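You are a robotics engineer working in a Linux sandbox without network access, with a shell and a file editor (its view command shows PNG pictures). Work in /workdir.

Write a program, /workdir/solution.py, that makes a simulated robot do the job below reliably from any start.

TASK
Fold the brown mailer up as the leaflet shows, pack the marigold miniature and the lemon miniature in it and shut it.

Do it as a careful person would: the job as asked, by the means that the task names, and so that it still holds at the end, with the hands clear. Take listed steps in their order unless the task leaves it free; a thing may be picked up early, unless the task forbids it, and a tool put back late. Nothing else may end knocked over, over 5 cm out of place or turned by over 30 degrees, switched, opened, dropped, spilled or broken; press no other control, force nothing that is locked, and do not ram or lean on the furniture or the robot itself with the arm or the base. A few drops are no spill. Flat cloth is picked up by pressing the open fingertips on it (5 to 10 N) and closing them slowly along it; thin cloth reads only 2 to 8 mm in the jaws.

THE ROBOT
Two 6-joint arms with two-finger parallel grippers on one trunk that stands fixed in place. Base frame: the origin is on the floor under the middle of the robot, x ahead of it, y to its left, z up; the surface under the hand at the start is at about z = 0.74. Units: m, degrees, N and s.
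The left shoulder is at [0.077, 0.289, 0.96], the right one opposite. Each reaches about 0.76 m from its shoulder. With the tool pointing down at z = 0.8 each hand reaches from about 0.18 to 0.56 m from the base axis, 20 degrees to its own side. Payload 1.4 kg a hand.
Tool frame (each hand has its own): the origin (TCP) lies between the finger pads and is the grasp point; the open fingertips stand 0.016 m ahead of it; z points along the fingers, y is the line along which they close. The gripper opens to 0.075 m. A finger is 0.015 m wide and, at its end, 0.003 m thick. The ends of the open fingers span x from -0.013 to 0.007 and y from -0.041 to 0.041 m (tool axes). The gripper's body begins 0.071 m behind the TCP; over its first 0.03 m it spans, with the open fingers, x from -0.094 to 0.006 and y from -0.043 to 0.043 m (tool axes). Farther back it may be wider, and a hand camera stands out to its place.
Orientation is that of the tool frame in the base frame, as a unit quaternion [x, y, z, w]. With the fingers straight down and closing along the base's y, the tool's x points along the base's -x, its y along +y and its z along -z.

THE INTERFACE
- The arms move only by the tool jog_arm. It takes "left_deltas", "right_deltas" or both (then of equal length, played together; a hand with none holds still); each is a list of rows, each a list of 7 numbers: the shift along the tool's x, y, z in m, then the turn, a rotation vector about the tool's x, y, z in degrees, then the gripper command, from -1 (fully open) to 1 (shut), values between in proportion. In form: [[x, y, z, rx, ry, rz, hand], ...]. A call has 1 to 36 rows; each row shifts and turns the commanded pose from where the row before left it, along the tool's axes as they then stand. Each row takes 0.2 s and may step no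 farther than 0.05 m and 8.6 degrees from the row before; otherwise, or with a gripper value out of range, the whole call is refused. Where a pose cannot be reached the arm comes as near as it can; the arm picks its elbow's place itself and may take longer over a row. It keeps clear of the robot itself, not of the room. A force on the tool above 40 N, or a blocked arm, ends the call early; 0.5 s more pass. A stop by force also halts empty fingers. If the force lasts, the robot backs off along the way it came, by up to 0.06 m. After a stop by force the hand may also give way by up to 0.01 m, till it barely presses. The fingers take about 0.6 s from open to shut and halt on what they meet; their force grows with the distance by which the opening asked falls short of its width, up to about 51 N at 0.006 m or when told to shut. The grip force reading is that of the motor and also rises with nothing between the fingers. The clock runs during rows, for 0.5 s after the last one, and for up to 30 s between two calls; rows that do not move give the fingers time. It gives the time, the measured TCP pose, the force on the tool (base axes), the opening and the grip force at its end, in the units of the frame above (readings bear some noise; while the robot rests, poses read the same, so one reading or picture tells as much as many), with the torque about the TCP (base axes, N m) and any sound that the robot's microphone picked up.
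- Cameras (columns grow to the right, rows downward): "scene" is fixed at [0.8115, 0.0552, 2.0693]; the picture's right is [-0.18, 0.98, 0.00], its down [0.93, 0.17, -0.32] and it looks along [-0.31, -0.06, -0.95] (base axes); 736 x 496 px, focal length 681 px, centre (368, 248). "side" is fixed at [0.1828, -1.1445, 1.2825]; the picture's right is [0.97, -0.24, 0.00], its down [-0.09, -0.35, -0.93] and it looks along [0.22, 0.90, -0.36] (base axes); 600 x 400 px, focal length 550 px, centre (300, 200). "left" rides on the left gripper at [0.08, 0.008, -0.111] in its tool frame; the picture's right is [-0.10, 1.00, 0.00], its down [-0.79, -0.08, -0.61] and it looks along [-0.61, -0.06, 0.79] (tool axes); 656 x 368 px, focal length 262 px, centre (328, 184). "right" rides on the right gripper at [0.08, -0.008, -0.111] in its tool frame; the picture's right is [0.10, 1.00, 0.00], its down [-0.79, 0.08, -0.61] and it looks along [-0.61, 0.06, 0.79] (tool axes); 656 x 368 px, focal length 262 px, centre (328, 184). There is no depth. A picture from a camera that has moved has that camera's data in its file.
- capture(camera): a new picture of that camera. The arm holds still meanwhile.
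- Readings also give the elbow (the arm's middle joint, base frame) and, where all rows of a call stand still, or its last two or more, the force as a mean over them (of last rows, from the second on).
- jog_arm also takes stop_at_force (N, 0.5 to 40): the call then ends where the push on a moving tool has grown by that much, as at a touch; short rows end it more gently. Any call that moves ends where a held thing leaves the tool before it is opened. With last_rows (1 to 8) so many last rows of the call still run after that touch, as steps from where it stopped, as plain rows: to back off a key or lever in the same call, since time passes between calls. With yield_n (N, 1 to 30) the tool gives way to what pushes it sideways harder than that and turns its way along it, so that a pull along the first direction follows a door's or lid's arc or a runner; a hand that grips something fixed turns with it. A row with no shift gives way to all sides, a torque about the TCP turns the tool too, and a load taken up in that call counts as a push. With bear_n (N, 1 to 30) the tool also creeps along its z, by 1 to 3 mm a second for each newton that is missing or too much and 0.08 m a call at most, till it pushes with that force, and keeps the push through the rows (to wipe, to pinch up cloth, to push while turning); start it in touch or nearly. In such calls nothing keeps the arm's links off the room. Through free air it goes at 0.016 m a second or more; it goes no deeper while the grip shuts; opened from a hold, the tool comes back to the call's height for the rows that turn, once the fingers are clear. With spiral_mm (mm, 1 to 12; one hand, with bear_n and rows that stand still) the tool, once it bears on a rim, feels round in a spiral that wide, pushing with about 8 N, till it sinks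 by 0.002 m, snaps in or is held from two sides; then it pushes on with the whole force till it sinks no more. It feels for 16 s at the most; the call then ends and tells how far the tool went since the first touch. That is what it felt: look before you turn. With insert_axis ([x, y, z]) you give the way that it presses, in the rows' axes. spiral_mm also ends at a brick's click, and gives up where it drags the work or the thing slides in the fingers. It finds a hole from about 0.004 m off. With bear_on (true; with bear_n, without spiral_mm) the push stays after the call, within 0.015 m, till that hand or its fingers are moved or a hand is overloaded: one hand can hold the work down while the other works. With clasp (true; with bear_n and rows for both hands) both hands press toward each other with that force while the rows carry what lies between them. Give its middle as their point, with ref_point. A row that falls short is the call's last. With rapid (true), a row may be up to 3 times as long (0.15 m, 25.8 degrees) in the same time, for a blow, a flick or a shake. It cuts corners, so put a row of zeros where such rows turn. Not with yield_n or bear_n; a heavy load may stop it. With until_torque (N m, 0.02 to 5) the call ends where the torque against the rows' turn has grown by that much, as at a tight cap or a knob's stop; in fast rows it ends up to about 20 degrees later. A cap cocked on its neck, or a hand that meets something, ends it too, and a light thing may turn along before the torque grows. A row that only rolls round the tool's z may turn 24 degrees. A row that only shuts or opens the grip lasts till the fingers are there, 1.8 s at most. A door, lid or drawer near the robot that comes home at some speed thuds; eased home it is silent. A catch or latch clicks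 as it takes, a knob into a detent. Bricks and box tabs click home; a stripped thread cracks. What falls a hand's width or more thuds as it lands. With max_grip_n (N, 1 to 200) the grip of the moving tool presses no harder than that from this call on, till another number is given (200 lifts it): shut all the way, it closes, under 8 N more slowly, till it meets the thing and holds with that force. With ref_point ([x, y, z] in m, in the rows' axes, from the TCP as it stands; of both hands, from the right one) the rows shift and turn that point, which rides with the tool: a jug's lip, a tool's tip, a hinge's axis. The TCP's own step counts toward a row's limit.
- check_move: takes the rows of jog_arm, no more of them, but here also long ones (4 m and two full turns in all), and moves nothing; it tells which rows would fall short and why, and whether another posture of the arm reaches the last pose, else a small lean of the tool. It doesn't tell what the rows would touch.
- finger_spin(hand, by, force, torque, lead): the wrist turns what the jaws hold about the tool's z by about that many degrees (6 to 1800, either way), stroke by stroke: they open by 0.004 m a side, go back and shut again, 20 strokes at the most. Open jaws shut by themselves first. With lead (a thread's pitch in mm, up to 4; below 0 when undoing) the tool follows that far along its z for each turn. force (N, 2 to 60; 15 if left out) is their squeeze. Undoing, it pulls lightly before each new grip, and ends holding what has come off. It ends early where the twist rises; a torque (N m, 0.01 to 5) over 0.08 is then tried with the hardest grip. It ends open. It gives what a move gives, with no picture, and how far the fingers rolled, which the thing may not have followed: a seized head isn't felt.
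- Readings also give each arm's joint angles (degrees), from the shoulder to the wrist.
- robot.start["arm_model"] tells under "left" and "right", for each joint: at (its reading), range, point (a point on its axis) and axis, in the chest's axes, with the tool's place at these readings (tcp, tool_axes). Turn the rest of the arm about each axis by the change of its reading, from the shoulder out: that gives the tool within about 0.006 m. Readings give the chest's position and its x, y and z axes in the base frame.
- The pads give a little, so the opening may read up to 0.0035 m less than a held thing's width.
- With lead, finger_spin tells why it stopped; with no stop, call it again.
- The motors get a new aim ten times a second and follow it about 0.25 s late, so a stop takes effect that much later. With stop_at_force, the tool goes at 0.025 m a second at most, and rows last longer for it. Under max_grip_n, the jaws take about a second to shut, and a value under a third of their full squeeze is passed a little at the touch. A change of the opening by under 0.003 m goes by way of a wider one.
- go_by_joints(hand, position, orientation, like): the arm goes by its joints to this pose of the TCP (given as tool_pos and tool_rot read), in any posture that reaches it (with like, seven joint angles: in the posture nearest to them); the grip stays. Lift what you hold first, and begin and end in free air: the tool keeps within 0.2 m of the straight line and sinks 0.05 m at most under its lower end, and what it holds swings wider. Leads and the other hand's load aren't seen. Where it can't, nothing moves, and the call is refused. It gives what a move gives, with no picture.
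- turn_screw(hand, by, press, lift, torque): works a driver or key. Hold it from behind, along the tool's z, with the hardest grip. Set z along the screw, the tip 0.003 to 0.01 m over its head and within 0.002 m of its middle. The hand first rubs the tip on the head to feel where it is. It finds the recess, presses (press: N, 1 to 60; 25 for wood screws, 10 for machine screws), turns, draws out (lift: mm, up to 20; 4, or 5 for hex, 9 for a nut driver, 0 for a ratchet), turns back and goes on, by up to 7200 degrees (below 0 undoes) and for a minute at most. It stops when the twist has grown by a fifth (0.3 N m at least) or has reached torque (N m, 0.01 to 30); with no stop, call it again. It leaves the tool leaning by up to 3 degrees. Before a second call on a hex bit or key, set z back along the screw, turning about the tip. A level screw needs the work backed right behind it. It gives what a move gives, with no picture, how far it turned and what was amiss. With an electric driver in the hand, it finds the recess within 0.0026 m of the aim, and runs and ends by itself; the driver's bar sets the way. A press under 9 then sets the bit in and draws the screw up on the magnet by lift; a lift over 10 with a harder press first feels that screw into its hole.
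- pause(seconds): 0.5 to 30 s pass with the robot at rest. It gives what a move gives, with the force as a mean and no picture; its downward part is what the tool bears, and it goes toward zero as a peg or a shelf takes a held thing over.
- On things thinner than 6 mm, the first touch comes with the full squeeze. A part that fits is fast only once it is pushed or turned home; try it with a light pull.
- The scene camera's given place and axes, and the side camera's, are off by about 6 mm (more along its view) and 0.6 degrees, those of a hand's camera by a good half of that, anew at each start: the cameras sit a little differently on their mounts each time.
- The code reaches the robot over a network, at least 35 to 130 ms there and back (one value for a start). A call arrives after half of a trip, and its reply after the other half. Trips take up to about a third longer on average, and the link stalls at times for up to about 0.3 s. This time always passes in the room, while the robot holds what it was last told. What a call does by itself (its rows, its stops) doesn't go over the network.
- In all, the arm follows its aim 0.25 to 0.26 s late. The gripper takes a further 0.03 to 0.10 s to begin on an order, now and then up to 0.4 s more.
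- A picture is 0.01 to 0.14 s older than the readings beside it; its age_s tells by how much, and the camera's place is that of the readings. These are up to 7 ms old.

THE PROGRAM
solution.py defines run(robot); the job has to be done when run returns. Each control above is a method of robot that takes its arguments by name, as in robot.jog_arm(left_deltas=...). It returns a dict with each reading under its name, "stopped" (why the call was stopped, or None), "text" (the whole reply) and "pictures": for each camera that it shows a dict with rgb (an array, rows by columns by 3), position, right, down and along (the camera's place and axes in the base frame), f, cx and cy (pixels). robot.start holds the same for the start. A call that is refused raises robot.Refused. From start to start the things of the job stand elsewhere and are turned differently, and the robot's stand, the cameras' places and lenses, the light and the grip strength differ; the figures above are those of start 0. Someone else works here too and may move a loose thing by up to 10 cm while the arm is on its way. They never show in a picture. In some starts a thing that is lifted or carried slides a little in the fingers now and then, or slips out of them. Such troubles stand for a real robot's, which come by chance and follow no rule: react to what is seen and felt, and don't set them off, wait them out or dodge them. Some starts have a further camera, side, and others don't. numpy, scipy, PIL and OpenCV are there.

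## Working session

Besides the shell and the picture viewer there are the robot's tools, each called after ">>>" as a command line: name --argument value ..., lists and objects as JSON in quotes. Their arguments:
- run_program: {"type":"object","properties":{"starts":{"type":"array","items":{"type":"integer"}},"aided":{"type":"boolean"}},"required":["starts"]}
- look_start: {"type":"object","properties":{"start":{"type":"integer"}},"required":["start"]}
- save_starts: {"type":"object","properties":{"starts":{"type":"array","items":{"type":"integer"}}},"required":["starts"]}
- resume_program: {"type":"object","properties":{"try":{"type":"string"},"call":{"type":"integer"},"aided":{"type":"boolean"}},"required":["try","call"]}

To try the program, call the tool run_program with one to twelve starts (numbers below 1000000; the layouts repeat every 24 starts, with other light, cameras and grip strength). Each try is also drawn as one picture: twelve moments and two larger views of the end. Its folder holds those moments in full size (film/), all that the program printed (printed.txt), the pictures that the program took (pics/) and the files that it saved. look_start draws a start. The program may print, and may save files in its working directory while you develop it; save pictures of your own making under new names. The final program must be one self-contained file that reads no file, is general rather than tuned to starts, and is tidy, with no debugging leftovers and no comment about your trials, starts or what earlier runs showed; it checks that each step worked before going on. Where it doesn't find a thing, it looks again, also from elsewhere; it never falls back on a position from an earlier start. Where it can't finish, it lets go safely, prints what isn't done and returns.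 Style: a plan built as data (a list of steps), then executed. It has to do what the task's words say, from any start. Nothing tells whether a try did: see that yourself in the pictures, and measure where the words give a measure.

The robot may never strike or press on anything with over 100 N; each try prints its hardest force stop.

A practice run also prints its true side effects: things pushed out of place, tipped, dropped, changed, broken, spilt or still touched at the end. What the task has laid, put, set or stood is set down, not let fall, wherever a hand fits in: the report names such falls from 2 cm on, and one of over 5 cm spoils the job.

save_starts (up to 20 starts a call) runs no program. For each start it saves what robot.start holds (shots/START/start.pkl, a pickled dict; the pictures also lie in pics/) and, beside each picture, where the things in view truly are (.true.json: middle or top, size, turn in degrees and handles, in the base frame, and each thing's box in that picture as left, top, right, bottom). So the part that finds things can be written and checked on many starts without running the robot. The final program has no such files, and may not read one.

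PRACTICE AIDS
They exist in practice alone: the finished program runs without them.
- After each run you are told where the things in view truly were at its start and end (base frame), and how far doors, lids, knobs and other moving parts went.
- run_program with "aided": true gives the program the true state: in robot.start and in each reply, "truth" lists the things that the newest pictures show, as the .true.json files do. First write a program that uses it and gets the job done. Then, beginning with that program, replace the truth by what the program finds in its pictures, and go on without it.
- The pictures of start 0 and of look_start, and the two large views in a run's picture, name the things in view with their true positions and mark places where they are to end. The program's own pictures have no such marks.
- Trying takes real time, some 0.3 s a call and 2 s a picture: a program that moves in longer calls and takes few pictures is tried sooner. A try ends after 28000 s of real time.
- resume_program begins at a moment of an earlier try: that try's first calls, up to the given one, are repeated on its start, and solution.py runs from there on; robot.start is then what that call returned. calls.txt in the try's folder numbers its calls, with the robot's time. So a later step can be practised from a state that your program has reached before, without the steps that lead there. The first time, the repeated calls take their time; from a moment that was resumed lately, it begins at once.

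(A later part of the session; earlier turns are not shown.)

```bash
cd /workdir; cat src/2_mailer.py src/3_see.py
```

```text
# ---------------------------------------------------------------- the mailer

def mirrored(outline):
    return [(-u, v) for u, v in reversed(outline)]


def symmetric(outline):
    return outline + mirrored(outline)


# parent: the panel that it hangs on; hinge: a point of the crease; axis: about which it folds up
Panel = namedtuple("Panel", "parent hinge axis outline")


def blank():
    ear = [(88.3, 55.5), (135, 55.5), (138, 59), (138, 89.5), (112, 104.5), (88.3, 105.8)]
    wing = [(82.4, 108.5), (95, 112.5), (106, 121), (116, 133), (123, 144), (128.5, 156), (128.5, 192), (82.4, 208.5)]
    tabs = [(149.5, -51.5), (202, -48.5), (202, -41), (203.6, -39), (203.6, -18), (202, -16)]
    panels = {
        "base": Panel(None, (0, 0), (0, 0), symmetric([(90.8, -53.5), (90.8, 53.5)])),
        "front": Panel("base", (0, -53.5), (-1, 0),
                       symmetric([(0.1, -96.2), (7.4, -99.3), (10.5, -106.7), (88.3, -106.7), (88.3, -53.5)])),
        "back": Panel("base", (0, 53.5), (1, 0), symmetric([(88.3, 53.5), (88.3, 107.6)])),
        "lid": Panel("back", (0, 107.6), (1, 0), symmetric([(82.4, 107.6), (82.4, 212.1)])),
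        "tuck": Panel("lid", (0, 212.1), (1, 0),
                      symmetric([(78.5, 212.1), (78.5, 242), (76.3, 249), (71.7, 255.2), (66, 259.2), (59, 261)])),
    }
    for side, sign in (("right", 1), ("left", -1)):
        for name, parent, u, outline in (
                ("front ear", "front", 88.3, [(u, -v) for u, v in reversed(ear)]),
                ("back ear", "back", 88.3, ear),
                ("wing", "lid", 82.4, wing),
                ("outer", "base", 90.8, [(90.8, -54.3), (144.9, -54.3), (144.9, 54.3), (90.8, 54.3)]),
                ("top", side + " outer", 144.9, [(144.9, -52), (149.5, -51.5), (149.5, 51.5), (144.9, 52)]),
                ("inner", side + " top", 149.5, tabs + [(u, -v) for u, v in reversed(tabs)])):
            panels[f"{side} {name}"] = Panel(parent, (sign * u, 0), (0, -sign), outline if sign > 0 else mirrored(outline))
    return panels


def rim_of(outline, spacing=5):
    """Points along an outline, each with the outline's direction there."""
    corners, points = np.array(outline, float), []
    for a, b in zip(corners, np.roll(corners, -1, 0)):
        n = max(1, round(np.linalg.norm(b - a) / spacing))
        points += [(*(a + (b - a) * (i + 0.5) / n), *unit(b - a)) for i in range(n)]
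    return np.array(points)


def panel_map():
    """The number of the panel at each millimetre of the flat blank; -1 beside it."""
    numbers = np.full((2 * MAP_HALF + 1,) * 2, -1, np.int8)
    for number, panel in enumerate(PANELS.values()):
        cv2.fillPoly(numbers, [np.round((np.array(panel.outline) + MAP_HALF) * 8).astype(np.int32)], number, shift=3)
    return numbers


PANELS = blank()
RIM = np.vstack([rim_of(panel.outline) for panel in PANELS.values()])
OWNER = np.concatenate([[number] * len(rim_of(panel.outline)) for number, panel in enumerate(PANELS.values())])
MAP_HALF = 270
PANEL_MAP = panel_map()


class Mailer(Frame):
    """What is known of the mailer: x, y, yaw, the angle of each crease (0 is flat), and whether it
    is lying on its back wall and lid rather than standing on its base."""

    def __init__(self, known=()):
        super().__init__(dict.fromkeys(("x", "y", "yaw", "lying", *PANELS), 0.0), **dict(known))

    def placings(self):
        """For each panel the matrix that takes its flat (u, v, 1) into the robot's frame."""
        placed = {None: (self.axes / 1000, self.centre + vec(0, 0, 0.00075))}
        for name, panel in PANELS.items():
            axes, origin = placed[panel.parent]
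            hinge, fold = vec(*panel.hinge, 0), turn_by(vec(*panel.axis, 0) * self[name])
            if name == "base":
                hinge, fold = vec(0, 53.5, 0), turn_by([-self["lying"] * self["back"], 0, 0])
            placed[name] = axes @ fold, origin + axes @ (hinge - fold @ hinge)
        return np.array([np.column_stack([placed[name][0][:, :2], placed[name][1]]) for name in PANELS])

    def outlines(self):
        return [np.array(panel.outline) @ placing[:, :2].T + placing[:, 2] for panel, placing in zip(PANELS.values(), self.placings())]

    def height(self, panel):
        """How high the panel's highest point stands, in mm."""
        return 1000 * (self.outlines()[list(PANELS).index(panel)][:, 2].max() - TABLE)

    def but(self, **changes):
        return Mailer({**self, **changes})


def rim_points(placings, along=0):
    """The points along all the panels' outlines, in the robot's frame."""
    placings, flat = placings[OWNER], RIM[:, :2] + along * RIM[:, 2:]
    return placings[..., 0] * flat[:, :1] + placings[..., 1] * flat[:, 1:] + placings[..., 2]


# ---------------------------------------------------------------- pictures

def block(xs, ys, zs):
    return np.array([(x, y, z) for x in xs for y in ys for z in zs], float) / 1000


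FINGER = np.vstack([block((-7, 6), (0, 3), (16,)), block((-24, 6), (0, 8), (-10,)), block((-90, 6), (0, 22), (-71,))])
HAND_PARTS = (block((-94, 10), (-48, 48), (-68, -105)), block((-78, -10), (-34, 34), (-100, -200)))
CAMERA_PARTS = (block((72, 100), (-22, 22), (-105, -135)), block((-20, 80), (-10, 10), (-115, -130)))
CLEAR_STEP = 0.12

# Rim points that show as edges: their numbers, pixels, normals, weights, and whether card lies on both sides
Edges = namedtuple("Edges", "numbers pixels normals weights inner")


class View:
    """A picture with its camera. Card tells from the grey table by warmth, the log of yellow over blue."""

    def __init__(self, picture):
        self.rgb = np.asarray(picture["rgb"])
        axes = Rotation.from_matrix(np.column_stack([picture[k] for k in ("right", "down", "along")])).as_matrix()
        self.place(vec(*picture["position"]), axes, 0.03, 0.0003)
        self.focal, self.middle = picture["f"], vec(picture["cx"], picture["cy"]) - 0.5
        self.smooth = cv2.GaussianBlur(self.rgb.astype(np.float32), (0, 0), 0.8) + 6
        self.light = np.log(self.smooth[..., :2].mean(2))
        self.warmth = self.light - np.log(self.smooth[..., 2])
        self.hidden = np.zeros(self.warmth.shape, np.uint8)

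    def place(self, position, axes, degrees, metres):
        """Take the camera to be there, give or take so much."""
        self.nominal, self.spreads = (position, axes), np.concatenate([np.ones(3) * degrees, np.ones(3) * metres])
        self.correct(np.zeros(6))

    def correct(self, error):
        self.error, self.position, self.axes = error, self.nominal[0] + error[3:], self.nominal[1] @ turn_by(error[:3])

    def depth(self, points):
        return (points - self.position) @ self.axes[:, 2]

    def pixels(self, points):
        local = (points - self.position) @ self.axes
        return local[..., :2] / np.maximum(local[..., 2:], 0.01) * self.focal + self.middle

    def rays(self, pixels):
        return np.concatenate([(pixels - self.middle) / self.focal, np.ones(pixels.shape[:-1] + (1,))], -1) @ self.axes.T

    def on_table(self, points):
        """The points of the table that lie behind the given ones."""
        rays = points - self.position
        return self.position + rays * (TABLE - self.position[2]) / rays[..., 2:]

    def sample(self, image, pixels):
        """The image's values at a grid of pixels; not a number where nothing is seen."""
        if not pixels.size:
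            return np.zeros(pixels.shape[:-1])
        pixels = pixels.astype(np.float32)
        hidden = cv2.remap(self.hidden, pixels, None, cv2.INTER_NEAREST, borderValue=1)
        return np.where(hidden, np.nan, cv2.remap(image, pixels, None, cv2.INTER_LINEAR, borderMode=cv2.BORDER_REPLICATE))

    def hide(self, solids, margin=7):
        """Take no notice of what these convex solids may cover."""
        mask = np.zeros_like(self.hidden)
        for corners in solids:
            if (self.depth(corners) > 0.01).any():
                cv2.fillConvexPoly(mask, cv2.convexHull(np.clip(self.pixels(corners), -5000, 5000).astype(np.int32)), 1)
        self.hidden |= cv2.dilate(mask, np.ones((2 * margin + 1,) * 2, np.uint8))

    def cast(self, placings, pixels):
        """The panel seen at each pixel (-1 for none) and one over its depth."""
        inverses = np.linalg.inv(placings - np.outer(self.position, UP) + 1e-9 * np.eye(3))
        u, v, nearness = np.moveaxis(inverses.astype(np.float32) @ self.rays(pixels).T.astype(np.float32), 1, 0)
        flat = np.clip(np.dstack([u, v]) / np.maximum(nearness, 1e-3)[..., None] + MAP_HALF, 0, 2 * MAP_HALF)
        nearness = nearness * (cv2.remap(PANEL_MAP, flat, None, cv2.INTER_NEAREST) == np.arange(len(PANELS))[:, None])
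        nearest = nearness.max(0)
        return np.where(nearest > 0, nearness.argmax(0), -1), nearest

    def edges(self, placings):
        """Where the mailer should show an edge; on its silhouette the normals point outward."""
        points = rim_points(placings)
        pixels, depth = self.pixels(points), self.depth(points)
        along = self.pixels(rim_points(placings, 1)) - pixels
        normals = along[:, ::-1] * [1, -1] / (np.linalg.norm(along, axis=1, keepdims=True) + 1e-9)
        panels, nearness = (found.reshape(3, -1) for found in self.cast(placings, np.vstack([pixels + t * normals for t in (-3, 0, 3)])))
        normals[panels[0] < 0] *= -1
        facing = np.cross(placings[..., 0], placings[..., 1]) * 1e6
        inner, outer = (panels[0] >= 0) & (panels[2] >= 0), (panels[0] < 0) != (panels[2] < 0)
        bent = abs((facing[panels[0]] * facing[panels[2]]).sum(1)) < 0.9
        keep = np.flatnonzero((outer | inner & bent) & (nearness[1] * (depth - 0.004) < 1) & (depth > 0.03)
                              & np.isfinite(self.sample(self.warmth, pixels[None])[0]))
        crowd = cKDTree(pixels[keep]).query_ball_point(pixels[keep], 4, return_length=True)
        return Edges(keep, pixels[keep], normals[keep], 1 / crowd, inner[keep])

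    def steps(self, edges, reach):
        """How far along each normal the picture shows the edge, and how clearly."""
        offsets = np.arange(-reach - 2, reach + 2.01, 0.5)
        line = edges.pixels[:, None] + offsets[:, None] * edges.normals[:, None]
        warmth, light = self.sample(self.warmth, line), self.sample(self.light, line)
        drop = np.nan_to_num(np.where(edges.inner[:, None], 0.7 * abs(light[:, :-8] - light[:, 8:]), warmth[:, :-8] - warmth[:, 8:]))
        offsets = offsets[4:-4]
        best = np.argmax(np.minimum(drop, 0.3) * (1 - 0.3 * (offsets / reach) ** 2) + 0.3 * drop, 1)
        peak = drop[np.arange(len(drop)), best]
        weights = np.maximum(drop - 0.6 * peak[:, None], 0) * (abs(offsets - offsets[best][:, None]) <= 2.5)
        return weights @ offsets / (weights.sum(1) + 1e-9), peak

    def agreement(self, placings):
        """How much of the expected edges the picture bears out, less what it does not; inner edges may be faint."""
        edges = self.edges(placings)
        return np.clip(self.steps(edges, 2)[1] / (CLEAR_STEP / 2) - 2, np.where(edges.inner, -0.2, -2), 1) @ edges.weights

    def slopes(self, edges, points, nudged):
        """How the edges move along their normals as the mailer is nudged, and then as the camera is."""
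        moved, error = [self.pixels(other[edges.numbers]) for other in nudged], self.error
        for nudge in np.diag(self.spreads / 100):
            self.correct(error + nudge)
            moved.append(self.pixels(points[edges.numbers]))
        self.correct(error)
        return ((np.array(moved) - edges.pixels) * edges.normals).sum(2).T


def solids_of(hand, own_view):
    """The arm as convex solids."""
    arm, half = hand.arm, hand.opening / 2000
    parts = [FINGER * vec(1, k, 1) + vec(0, k * half, 0) for k in (1, -1)] + list(HAND_PARTS[:1] if own_view else HAND_PARTS + CAMERA_PARTS)
    solids = [part @ arm.axes.T + arm.position for part in parts]
    if not own_view:
        ball = np.vstack([block((-30, 30), (-30, 30), (-30, 30)), np.eye(3) * 0.05, np.eye(3) * -0.05])
        solids += [np.vstack([a + ball, b + ball]) for a, b in zip(arm.joints[1:4], arm.joints[2:5])]
    return solids


def fit_mailer(views, mailer, spreads, reaches):
    """Refine the named figures of the mailer, and the cameras, on its edges. Gives the share of these that
    fits and the information gained."""
    names, n = list(spreads), len(spreads)
    prior = np.concatenate([[mailer[name] for name in names], np.zeros(6 * len(views))])
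    widths = np.concatenate([list(spreads.values()), *(view.spreads for view in views)])
    for reach in reaches:
        placings = mailer.placings()
        nudged = [rim_points(mailer.but(**{name: mailer[name] + spreads[name] / 100}).placings()) for name in names]
        shown = [view.edges(placings) for view in views]
        weights, inner = np.hstack([(edges.weights, edges.inner) for edges in shown])
        if len(weights) < 40:
            return 0, None
        misses, clarity = np.hstack([view.steps(edges, reach) for view, edges in zip(views, shown)])
        blocks = [view.slopes(edges, rim_points(placings), nudged) for view, edges in zip(views, shown)]
        slopes = 100 / widths * np.hstack([np.vstack([rows[:, :n] for rows in blocks]), block_diag(*(rows[:, n:] for rows in blocks))])
        values = np.concatenate([[mailer[name] for name in names], *(view.error for view in views)])
        seen, change = clarity > CLEAR_STEP, np.zeros(len(values))
        for _ in range(6):
            weighted = slopes.T * seen * weights / (1 + (4 * (misses - slopes @ change) / reach) ** 2) / (1 + inner)
            change = np.linalg.solve(weighted @ slopes + np.diag(widths ** -2), weighted @ misses - (values - prior) / widths ** 2)
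        mailer.update(zip(names, values + change))
        for view, error in zip(views, (values + change)[n:].reshape(-1, 6)):
            view.correct(error)
    return np.average(seen & (abs(misses) < 1.5), weights=weights * (1 - inner) + 1e-9), weighted @ slopes


def aim_camera(view, mailer, search):
    """Correct a view's camera, by up to so many degrees, till the mailer's outline fits."""
    edges = view.edges(mailer.placings())
    points = rim_points(mailer.placings())[edges.numbers]

    def contrast(error):
        view.correct(error)
        inside, outside = view.sample(view.warmth, view.pixels(points) + np.multiply.outer((-6, 6), edges.normals))
        return np.clip(np.nan_to_num(inside - outside), -0.3, 0.3).sum()

    swings = np.arange(-search, search + 0.1, 1.25)
    view.correct(max((vec(a, b, c, 0, 0, 0) for a in swings for b in swings for c in swings[::3] / 2), key=contrast))
    return fit_mailer([view], mailer, {}, (14, 10, 7, 5, 4, 3, 3))


def find_shape(view, mailer, turn=180):
    """The mailer where its shape, slid and turned over the table, best covers what looks like card in a view."""
    cell, size = 0.004, 161
    xs, ys = np.arange(-0.05, 1.0, cell), np.arange(-0.7, 0.7, cell)
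    warmth = view.sample(view.warmth, view.pixels(np.stack([*np.meshgrid(xs, ys, indexing="ij"), np.full((len(xs), len(ys)), TABLE)], -1)))
    table = np.nanpercentile(warmth[(xs > 0.36) & (xs < 0.62)][:, abs(ys) < 0.45], 25)
    cardness = np.nan_to_num(np.clip((warmth - table - 0.25) / 0.12, -1, 1)).astype(np.float32)
    found = []
    for yaw in wrap(mailer["yaw"] + np.arange(-turn, turn, 3)):
        shape, turned = np.zeros((size, size), np.uint8), mailer.but(x=0.42, y=0, yaw=yaw)
        for outline in turned.outlines():
            corners = (view.on_table(outline) - turned.centre) / cell + size // 2
            cv2.fillPoly(shape, [np.round(corners[:, 1::-1] * 8).astype(np.int32)], 1, shift=3)
        band = 2.0 * shape - cv2.dilate(shape, np.ones((9, 9))) - 0.75 * cv2.erode(shape, np.ones((9, 9)))
        scores = cv2.matchTemplate(cardness, band.astype(np.float32), cv2.TM_CCORR) / abs(band).sum()
        i, j = np.unravel_index(scores.argmax(), scores.shape)
        found.append((scores.max(), xs[i + size // 2], ys[j + size // 2], yaw))
    return mailer.but(**dict(zip(("x", "y", "yaw"), max(found)[1:])))


def sweep_crease(views, mailer, crease):
    """Try a crease at every angle that it can take, and keep the one that the views bear out best."""
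    def merit(angle):
        placings = mailer.but(**{crease: angle}).placings()
        return sum(view.agreement(placings) for view in views) - 0.05 * abs(angle - mailer[crease])

    step = 2.5 if crease in ("back", "lid") or "outer" in crease else 6
    mailer[crease] = max((mailer[crease], *np.arange(0, 112, step)), key=merit)


def read_mailer(views, guess, creases):
    """From a guess, fit the mailer's place and the named creases to the views. Gives the share of its outline
    that fits, and the mailer."""
    mailer, place = guess.but(), dict(x=0.02, y=0.02, yaw=6)
    for view in views:
        view.correct(np.zeros(6))
    fit_mailer(views, mailer, place, (14, 9, 6))
    for crease in creases:
        sweep_crease(views, mailer, crease)
    return fit_mailer(views, mailer, {**place, **dict.fromkeys(creases, 5)}, (6, 4, 3, 3))[0], mailer


def search_mailer(views, expected, creases):
    """As read_mailer; while the fit is poor, the guesses go farther and farther from what is expected."""
    best = read_mailer(views, expected, creases)
    for enough, turn, shape in ((0.75, 30, expected), (0.6, 180, expected), (0.6, 180, expected.but(lying=1 - expected["lying"]))):
        if best[0] < enough:
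            best = max(best, read_mailer(views, find_shape(views[0], shape, turn), creases), key=lambda fit: fit[0])
    return best


def camera_of(hand, joints, mounted, offsets, shift, mount):
    """Where a hand's camera truly is, given its nominal place and axes in the tool's frame."""
    arm = forward(hand.sign, joints + offsets)
    return arm.position + shift + arm.axes @ (mounted[0] + mount[:3]), arm.axes @ turn_by(mount[3:]) @ mounted[1]


def calibrate(hand, sightings):
    """Fit the arm's joint offsets, its shift and its camera's mount to where the camera was seen to be."""
    spreads = vec(1.5, 0.3, 0.3, 3.5, 2.5, 3, 0.02, 0.015, 0.005, 0.005, 0.003, 0.005, 0.35, 0.35, 0.35)

    def misses(values):
        result = [values]
        for joints, mounted, position, axes, weight in sightings:
            p, r = camera_of(hand, joints, mounted, *np.split(values * spreads, [6, 9]))
            result.append(weight @ np.concatenate([turn_of(axes.T @ r), p - position]))
        return np.concatenate(result)

    start = np.concatenate([hand.offsets, hand.shift, hand.mount]) / spreads
    fit = least_squares(misses, start, loss="soft_l1", f_scale=2, max_nfev=12)
    hand.offsets, hand.shift, hand.mount = np.split(fit.x * spreads, [6, 9])
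```

```bash
cd /workdir; cat src/4_watch.py src/8_job.py; cat dev/dbg.py
```

```text
# ---------------------------------------------------------------- knowing where things are

HOME = Frame(x=0.415, y=0, yaw=-90)
SURVEY = (At(110, -40, 90, (10, 10, 15)), At(150, -50, 130, (-20, 0, 15)), At(170, -30, 120, (-10, -50, 300)),
          At(70, -70, 90, (50, -10, 270)), At(90, 0, 80, (0, -10, 270)), At(150, -70, 90, (50, 10, 195)),
          At(60, -50, 120, (30, -40, 225)), At(0, -10, 100, (-20, -30, 240)), At(70, 0, 130, (50, 10, 180)))
REST = At(400, -120, 215, (0, 0, 270))
TUCKED_IN = At(120, -115, 215, (0, 0, 270))
STANDBY = At(210, -20, 115, (26, -10, -90))


class Watcher:
    """The robot with its hands and cameras, and what it knows of the mailer."""

    def __init__(self, robot):
        self.link, self.mailer = Link(robot), Mailer()
        self.left, self.right = self.hands = [Hand(self.link, name, self.mailer) for name in ("left", "right")]
        self.fixed = {name: None for name in ("scene", "side") if name in robot.start["pictures"]}
        self.calibrated = False

    def other(self, hand):
        return self.right if hand is self.left else self.left

    def together(self, moves, step=BRISK, **options):
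        self.link.play({hand: hand.path(places, step) for hand, places in moves.items()}, **options)

    def rest(self, place=REST):
        self.together({hand: [hand.pose_at(place, HOME)] for hand in self.hands}, step=FAST)

    def stand_by(self, *hands):
        self.together({hand: [hand.pose_at(STANDBY, HOME)] for hand in hands or self.hands}, step=0.03)

    def view(self, camera):
        view = View(self.link.call("capture", camera=camera)["pictures"][camera])
        if self.fixed.get(camera):
            view.place(*self.fixed[camera], 0.03, 0.0003)
        for hand in self.hands:
            if hand.name == camera:
                position, axes = hand.reading
                view.mounted = axes.T @ (view.position - position), axes.T @ view.axes
                view.place(*camera_of(hand, hand.joints, view.mounted, hand.offsets, hand.shift, hand.mount), 0.2, 0.001)
            view.hide(solids_of(hand, hand.name == camera))
        return view

    def find_blank(self):
        for place in (REST, TUCKED_IN):
            self.rest(place)
            view = self.view("scene")
            share, found = read_mailer([view], find_shape(view, self.mailer), ())
            if share > 0.5:
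                self.mailer.update(found, lying=1)
                return view
        raise Trouble("found no flat mailer")

    def survey(self, hand):
        """Calibrate an arm by looking at the flat blank in several postures."""
        sightings = []
        for place in SURVEY:
            hand.go(hand.pose_at(place, HOME), step=FAST)
            view = self.view(hand.name)
            view.place(*view.nominal, 5, 0.02)
            share, information = aim_camera(view, self.mailer, (14, 6, 6, 3)[min(len(sightings), 3)])
            if share > 0.55:
                noise = np.linalg.inv(information + 1e-6 * np.eye(6)) + np.diag(vec(0.12, 0.12, 0.12, 0.0005, 0.0005, 0.0005) ** 2)
                sightings.append((hand.joints, view.mounted, view.position, view.axes, np.linalg.cholesky(np.linalg.inv(noise)).T / 1.5))
                calibrate(hand, sightings)
                hand.wanted = hand.pose
        hand.go(hand.pose_at(REST, HOME), step=FAST)
        if len(sightings) < 6:
            raise Trouble(f"the {hand.name} camera made out too little of the mailer")
        share, seen = read_mailer([self.view("scene")], self.mailer, ())
        if share < 0.5 or not seen.near(self.mailer, 0.003, 1):
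            raise Trouble("the mailer was moved meanwhile")

    def calibrate_all(self):
        self.fixed = dict.fromkeys(self.fixed)
        for hand in self.hands:
            hand.forget_calibration()
        view = self.find_blank()
        self.rest()
        view.place(*view.nominal, 0.6, vec(0.006, 0.006, 0.012))
        fit_mailer([view], self.mailer, {}, (5, 4, 3, 3))
        self.fixed["scene"] = view.position, view.axes
        if "side" in self.fixed:
            view = self.view("side")
            view.place(*view.nominal, 0.8, vec(0.02, 0.02, 0.008))
            aim_camera(view, self.mailer, 2.5)
            self.fixed["side"] = view.position, view.axes
        for hand in self.hands:
            self.survey(hand)
        self.calibrated = True

    def views(self):
        """Pictures from the fixed cameras and from the hands that are well above the table."""
        return [self.view(camera) for camera in (*self.fixed, *(hand.name for hand in self.hands if hand.tip[2] > 50))]

    def look(self, *creases):
        """Measure the mailer's place and the named creases; where it does not fit as expected, search for it."""
        self.share, found = search_mailer(self.views(), self.mailer, creases)
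        if self.share < 0.5:
            raise Trouble("the mailer is not to be made out")
        self.mailer.update(found)

    @contextmanager
    def held(self, hand, take, leave, *creases):
        """One hand holds the mailer while the other works; after a trouble, that one is drawn out first."""
        taken_at = Frame(self.mailer)
        take(hand)
        try:
            self.look(*creases)
            if not self.mailer.near(taken_at, 0.015, 7):
                raise Trouble("the mailer has moved")
            yield
        except Trouble:
            self.other(hand).withdraw()
            raise
        finally:
            with hand.working_in(taken_at):
                leave(hand)

    def require(self, crease, low, high=180):
        if not low <= self.mailer[crease] <= high:
            raise Trouble(f"the {crease} crease stands at {self.mailer[crease]:.0f} degrees")

    def raise_until(self, panel, height, move, look):
        """Repeat a move till a panel is seen to stand so high."""
        for _ in range(3):
            if self.mailer.height(panel) < height:
                move()
                look()
        if self.mailer.height(panel) < height:
            raise Trouble(f"the {panel} panel does not stay up")


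# ---------------------------------------------------------------- the plan

class Job(Shutter):
    def let_go(self):
        """Set down what is carried, release what is held and draw both hands clear."""
        for hand in self.hands:
            if self.holds_miniature(hand):
                hand.start_afresh()
                u, v, z = hand.tip
                if u < 150 and self.locked:
                    self.carry(hand, dict(u=u, v=v - 4, z=78), dict(u=190, v=-25, z=78))
                self.put_aside(hand)
            hand.load = None
            hand.withdraw()
        self.rest()

    def recover(self):
        self.let_go()
        if self.calibrated:
            self.look("back", "lid", "front")
            if not self.mailer["lying"] and self.lid_angle < 100:
                self.face_mailer("back", "lid", "front")

    def attempt(self, step):
        for tried in range(TRIES):
            try:
                if tried:
                    self.recover()
                step.action(self, *step.arguments)
                return True
            except Trouble as trouble:
                print(f"Trouble in trying to {step.what}: {trouble}")
        return False


Step = namedtuple("Step", "what action arguments", defaults=((),))
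TRIES = 4
PLAN = [
    Step("find the mailer and calibrate the arms on it", Job.calibrate_all),
    Step("move the marigold miniature out of the way", Job.set_aside, ("marigold",)),
    Step("move the lemon miniature out of the way", Job.set_aside, ("lemon",)),
    Step("fold the back wall", Job.fold_back),
    Step("stand the mailer on its base", Job.stand_up),
    Step("fold the front wall", Job.fold_front),
    Step("fold the right ears in", Job.fold_ears, ("right",)),
    Step("fold the left ears in", Job.fold_ears, ("left",)),
    Step("roll and lock the left wall", Job.fold_side, ("left",)),
    Step("roll and lock the right wall", Job.fold_side, ("right",)),
    Step("pack the marigold miniature", Job.pack, ("marigold",)),
    Step("pack the lemon miniature", Job.pack, ("lemon",)),
    Step("fold the left wing", Job.fold_wing, ("left",)),
    Step("fold the right wing", Job.fold_wing, ("right",)),
    Step("fold the tuck flap", Job.fold_tuck),
    Step("fold the lid forward", Job.fold_lid),
    Step("shut the lid", Job.shut_lid),
]


def run(robot):
    job = Job(robot)
    for number, step in enumerate(PLAN):
        if not job.attempt(step):
            print("Not done: " + "; ".join(step.what for step in PLAN[number:]))
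            break
    try:
        job.let_go()
    except Trouble as trouble:
        print(f"The hands could not be drawn clear: {trouble}")
"development harness: logs every call, lets the truth stand in for look(), resumes from a logged state"
import sys,os,pickle,inspect,copy,time
import numpy as np, core
from core import *
np.set_printoptions(precision=1,suppress=True,linewidth=200)
def P(*a):
    with open('out.txt','a') as f: print(*a,file=f)
SHORT={'front':'F','back':'B','lid':'L','tuck':'T'}
for s in('left','right'):
    for a,b in(('front ear','fe'),('back ear','be'),('wing','w'),('outer','o'),('top','t'),('inner','i')): SHORT[f'{s} {a}']=s[0]+b
LONG={v:k for k,v in SHORT.items()}
def key(n): return n[13:].replace('wall top','top').replace(' wall','').replace(' flap','').replace('lid wing','wing')
MID={k:(np.min(p.outline,0)+np.max(p.outline,0))/2 for k,p in PANELS.items()}
def chain(k): return [] if k=='base' else [k]+chain(PANELS[k].parent)
def loadlog(d):
    o=[]
    with open('/workdir/runs/'+d+'/log.pkl','rb') as f:
        while True:
            try: o.append(pickle.load(f))
            except EOFError: return o
def variant(): return int(os.getcwd().split('start')[-1])//24
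class Halt(Exception): pass
SKIP=('link','mailer','frame','left','right','hands','robot')
class Dev:
    def __init__(s,robot,resume=None,truth=True,cams=None):
        s.job=j=JOB[0](robot) if not resume else JOB[0](type('R',(),dict(start={'pictures':{},**robot.start})))
        j.link.robot=s.robot=robot; s.fake=type(robot).__name__=='Fake'; s.n=0; s.true=Mailer(); s.gauge=(np.zeros(3),0.); s.things={}; s.shown={}; s.cams=cams; s.t0=time.time()
        if resume:
            e=[e for e in loadlog(resume[0]) if e['n']==resume[1]][-1]; s.n=e['n']; s.gauge=e['gauge']; s.true.update(e['true']); s.things=e['things']
            j.mailer.update(e['mailer']); j.link.readings={**e['readings'],**robot.start}; vars(j).update(e['job'])
            for h in j.hands: vars(h).update(e['hands'][h.name])
        s.absorb(robot.start); real=j.link.call; look=j.look
        def call(control,**kw):
            try: r=real(control,**kw)
            except Trouble as t: P('   REFUSED',str(t)[:300]); raise
            s.n+=1; s.absorb(r); s.log(control,kw,r); s.dump(control,kw); return r
        j.link.call=call
        def cheat(*a,**kw):
            if truth=='only':
                (s.job.views() if cams else s.job.view('scene')) if not s.fake else None; r=1
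            else: r=look(*a,**kw); s.compare()
            if truth: j.mailer.update(s.true)
            s.dump('look',{'creases':a}); return r
        j.look=cheat
        cal=j.calibrate_all
        def calibrate_all():
            cal(); s.gauge=(np.zeros(3),0.); s.absorb(j.link.readings,s.first); t=s.true; d=wrap(j.mailer['yaw']-t['yaw']); s.gauge=(j.mailer.centre-yawed(d)@t.centre,d); s.absorb(j.link.readings,s.first)
            P('gauge',1000*(j.mailer.centre-vec(*s.first[0]['centre'])),round(d,1),*[f'\n {h.name} {h.offsets} {h.shift*1000} {h.mount[:3]*1000} {h.mount[3:]}' for h in j.hands]); s.dump('cal',{})
        j.calibrate_all=calibrate_all; s.first=[t for t in robot.start.get('truth',[]) if t['name']=='brown mailer']
    def dump(s,control,kw):
        j=s.job
        e=dict(n=s.n,control=control,camera=kw.get('camera'),creases=kw.get('creases'),gauge=s.gauge,true=dict(s.true),things=s.things,mailer=dict(j.mailer),readings={k:v for k,v in j.link.readings.items() if k not in('pictures','text','arm_model')},
               job={k:v for k,v in vars(j).items() if k not in SKIP+('slots',) and not callable(v)},hands={h.name:{k:v for k,v in vars(h).items() if k not in SKIP} for h in j.hands},where=s.where())
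        with open('log.pkl','ab') as f: pickle.dump(e,f)
    def g(s,p): return s.gauge[0]+yawed(s.gauge[1])@vec(*p)
    def absorb(s,r,truth=None):
        T=truth or r.get('truth') or []; m=s.true; parts={key(t['name']):t for t in T if 'now' in t}
        m.update({k:t['now'] for k,t in parts.items()})
        for t in T:
            if 'miniature' in t['name']: s.things={**s.things,t['name'].split()[0]:(*s.g(t['centre']),t['yaw']+s.gauge[1],t['tilt'])}
            if t['name']=='brown mailer':
                m['yaw']=wrap(t['yaw']+s.gauge[1]); c=s.g(t['centre']); s.tilt=t['tilt']; m['lying']=float(m['back']<3)
                if t['tilt']>3:
                    # lying on the back wall: the yaw comes from the hinges
                    ax=[p['axis'] for k,p in parts.items() if k in('back','lid','tuck') and 'axis' in p]+[-vec(*p['axis']) for k,p in parts.items() if k=='front' and 'axis' in p]
                    if ax: m['yaw']=wrap(np.degrees(np.arctan2(ax[0][1],ax[0][0]))+s.gauge[1])
                    if abs(t['tilt']-m['back'])<12: m['lying']=1.; c=c-m.axes@vec(0,0.0535*(1-cos_sin(t['tilt'])[0]),0)
                m['x'],m['y']=c[:2]; s.z=c[2]
        miss=sorted({p for k in parts for p in chain(k) if p not in parts})
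        if miss and getattr(s,'tilt',9)<3 and all('centre' in t for t in parts.values()):
            x0=vec(*[m[k] for k in miss])
            def res(x):
                pl=dict(zip(PANELS,Mailer({**m,**dict(zip(miss,x))}).placings())); return np.r_[np.concatenate([1000*(pl[k]@vec(*MID[k],1)-s.g(t['centre'])) for k,t in parts.items()]),0.05*(x-x0)]
            m.update(zip(miss,least_squares(res,x0,max_nfev=6).x))
    def where(s):
        f=sys._getframe(); o=[]
        while f:
            if f.f_code.co_filename.endswith('core.py') and f.f_code.co_name not in('call','play','go','together','sweep','<genexpr>','<listcomp>','view','wait'): o.append(f'{f.f_code.co_name}')
            f=f.f_back
        return '<'.join(o[:2])
    def rel(s):
        m,t=s.job.mailer,s.true; d=1000*m.axes.T@(t.centre-m.centre); return d[0],d[1],wrap(t['yaw']-m['yaw'])
    def compare(s):
        m,t=s.job.mailer,s.true; P('   look %.2f err %.1f %.1f %.1f'%(s.job.share,*s.rel()),' '.join(f'{SHORT.get(k,k)}={t[k]:.0f}{m[k]-t[k]:+.0f}' for k in SHORT if abs(m[k]-t[k])>3))
    def state(s): return ' '.join(f'{SHORT[k]}={s.true[k]:.0f}' for k in SHORT if abs(s.true[k])>1.5)
    def log(s,control,kw,r):
        j=s.job
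        if r.get('stopped'): P('   STOP:',r['stopped'][:140])
        extra=[l for l in r['text'].split('\n') if l and not l.startswith(('stopped in','time','left_','right_','chest','truth','taken','stops so far')) and 'joints allow' not in l]
        if extra: P('   >>',str(extra)[:260])
        if control=='capture': return
        ch={k:s.true[k] for k in SHORT if abs(s.true[k]-s.shown.get(k,0))>2.5}; s.shown.update(ch)
        o=f"[{s.n} {r['time']:.0f}s] {s.where()}{' wait' if control=='pause' else ''}: "+' '.join(f'{SHORT[k]}={v:.0f}' for k,v in ch.items()); d=s.rel()
        if max(map(abs,d))>1.5 or getattr(s,'tilt',0): o+=' box(%.0f %.0f %.0f t%.0f)'%(*d,getattr(s,'tilt',0))
        for h in j.hands:
            if h.name+'_deltas' in kw: o+=' %s(%.0f %.0f %.1f) F(%.0f %.0f %.0f)'%(h.name[0],*h.tip,*h.frame.axes.T@h.force*[-h.sign,1,1])+(' o%.1f'%h.opening if h.opening>0.5 else '')
        if s.fake: o+='  '+s.robot.report(); s.robot.shot(f'{s.n} {s.where()[:20]}')
        P(o)
    def mark(s,tag=''): P(f"== [{s.n}] {tag} ({s.true['x']:.3f} {s.true['y']:.3f} {s.true['yaw']:.0f}) {s.state()} {s.minis()} real {time.time()-s.t0:.0f}s")
    def minis(s):
        t=s.true; return ' '.join('%s(%.0f %.0f %.0f y%.0f t%.0f)'%(k[0],*1000*t.axes.T@(vec(*v[:3])-t.centre),wrap(v[3]-t['yaw']),v[4]) for k,v in s.things.items())
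    def do(s,*steps):
        for st in steps:
            n,*a=st.split(':'); getattr(s.job,n)(*[getattr(s.job,x) if x in('left','right') and n not in('fold_ears','fold_side','fold_wing') else eval(x) if x[-1].isdigit() else x for x in a]); s.mark(st)
    def plan(s,first=0,last=99):
        core.print=P
        for i,st in list(enumerate(PLAN))[first:last]:
            ok=s.job.attempt(st._replace(action=lambda job,*a:getattr(job,st.action.__name__)(*a))); s.mark(f'{i} {st.action.__name__} {" ".join(st.arguments)}')
            if not ok: P('GAVE UP'); break
    def need(s,**k):
        if any(s.true[LONG[n]]<v for n,v in k.items()): P('NOT MET',k); raise Halt
JOB=[getattr(core,'Job',None) or core.Shutter]
def guard(f):
    def run(robot):
        try: f(robot)
        except Halt: P('HALT')
        except Trouble as e: P('TROUBLE',str(e)[:200])
        except Exception: import traceback; P('CRASH',traceback.format_exc())
    return run
```

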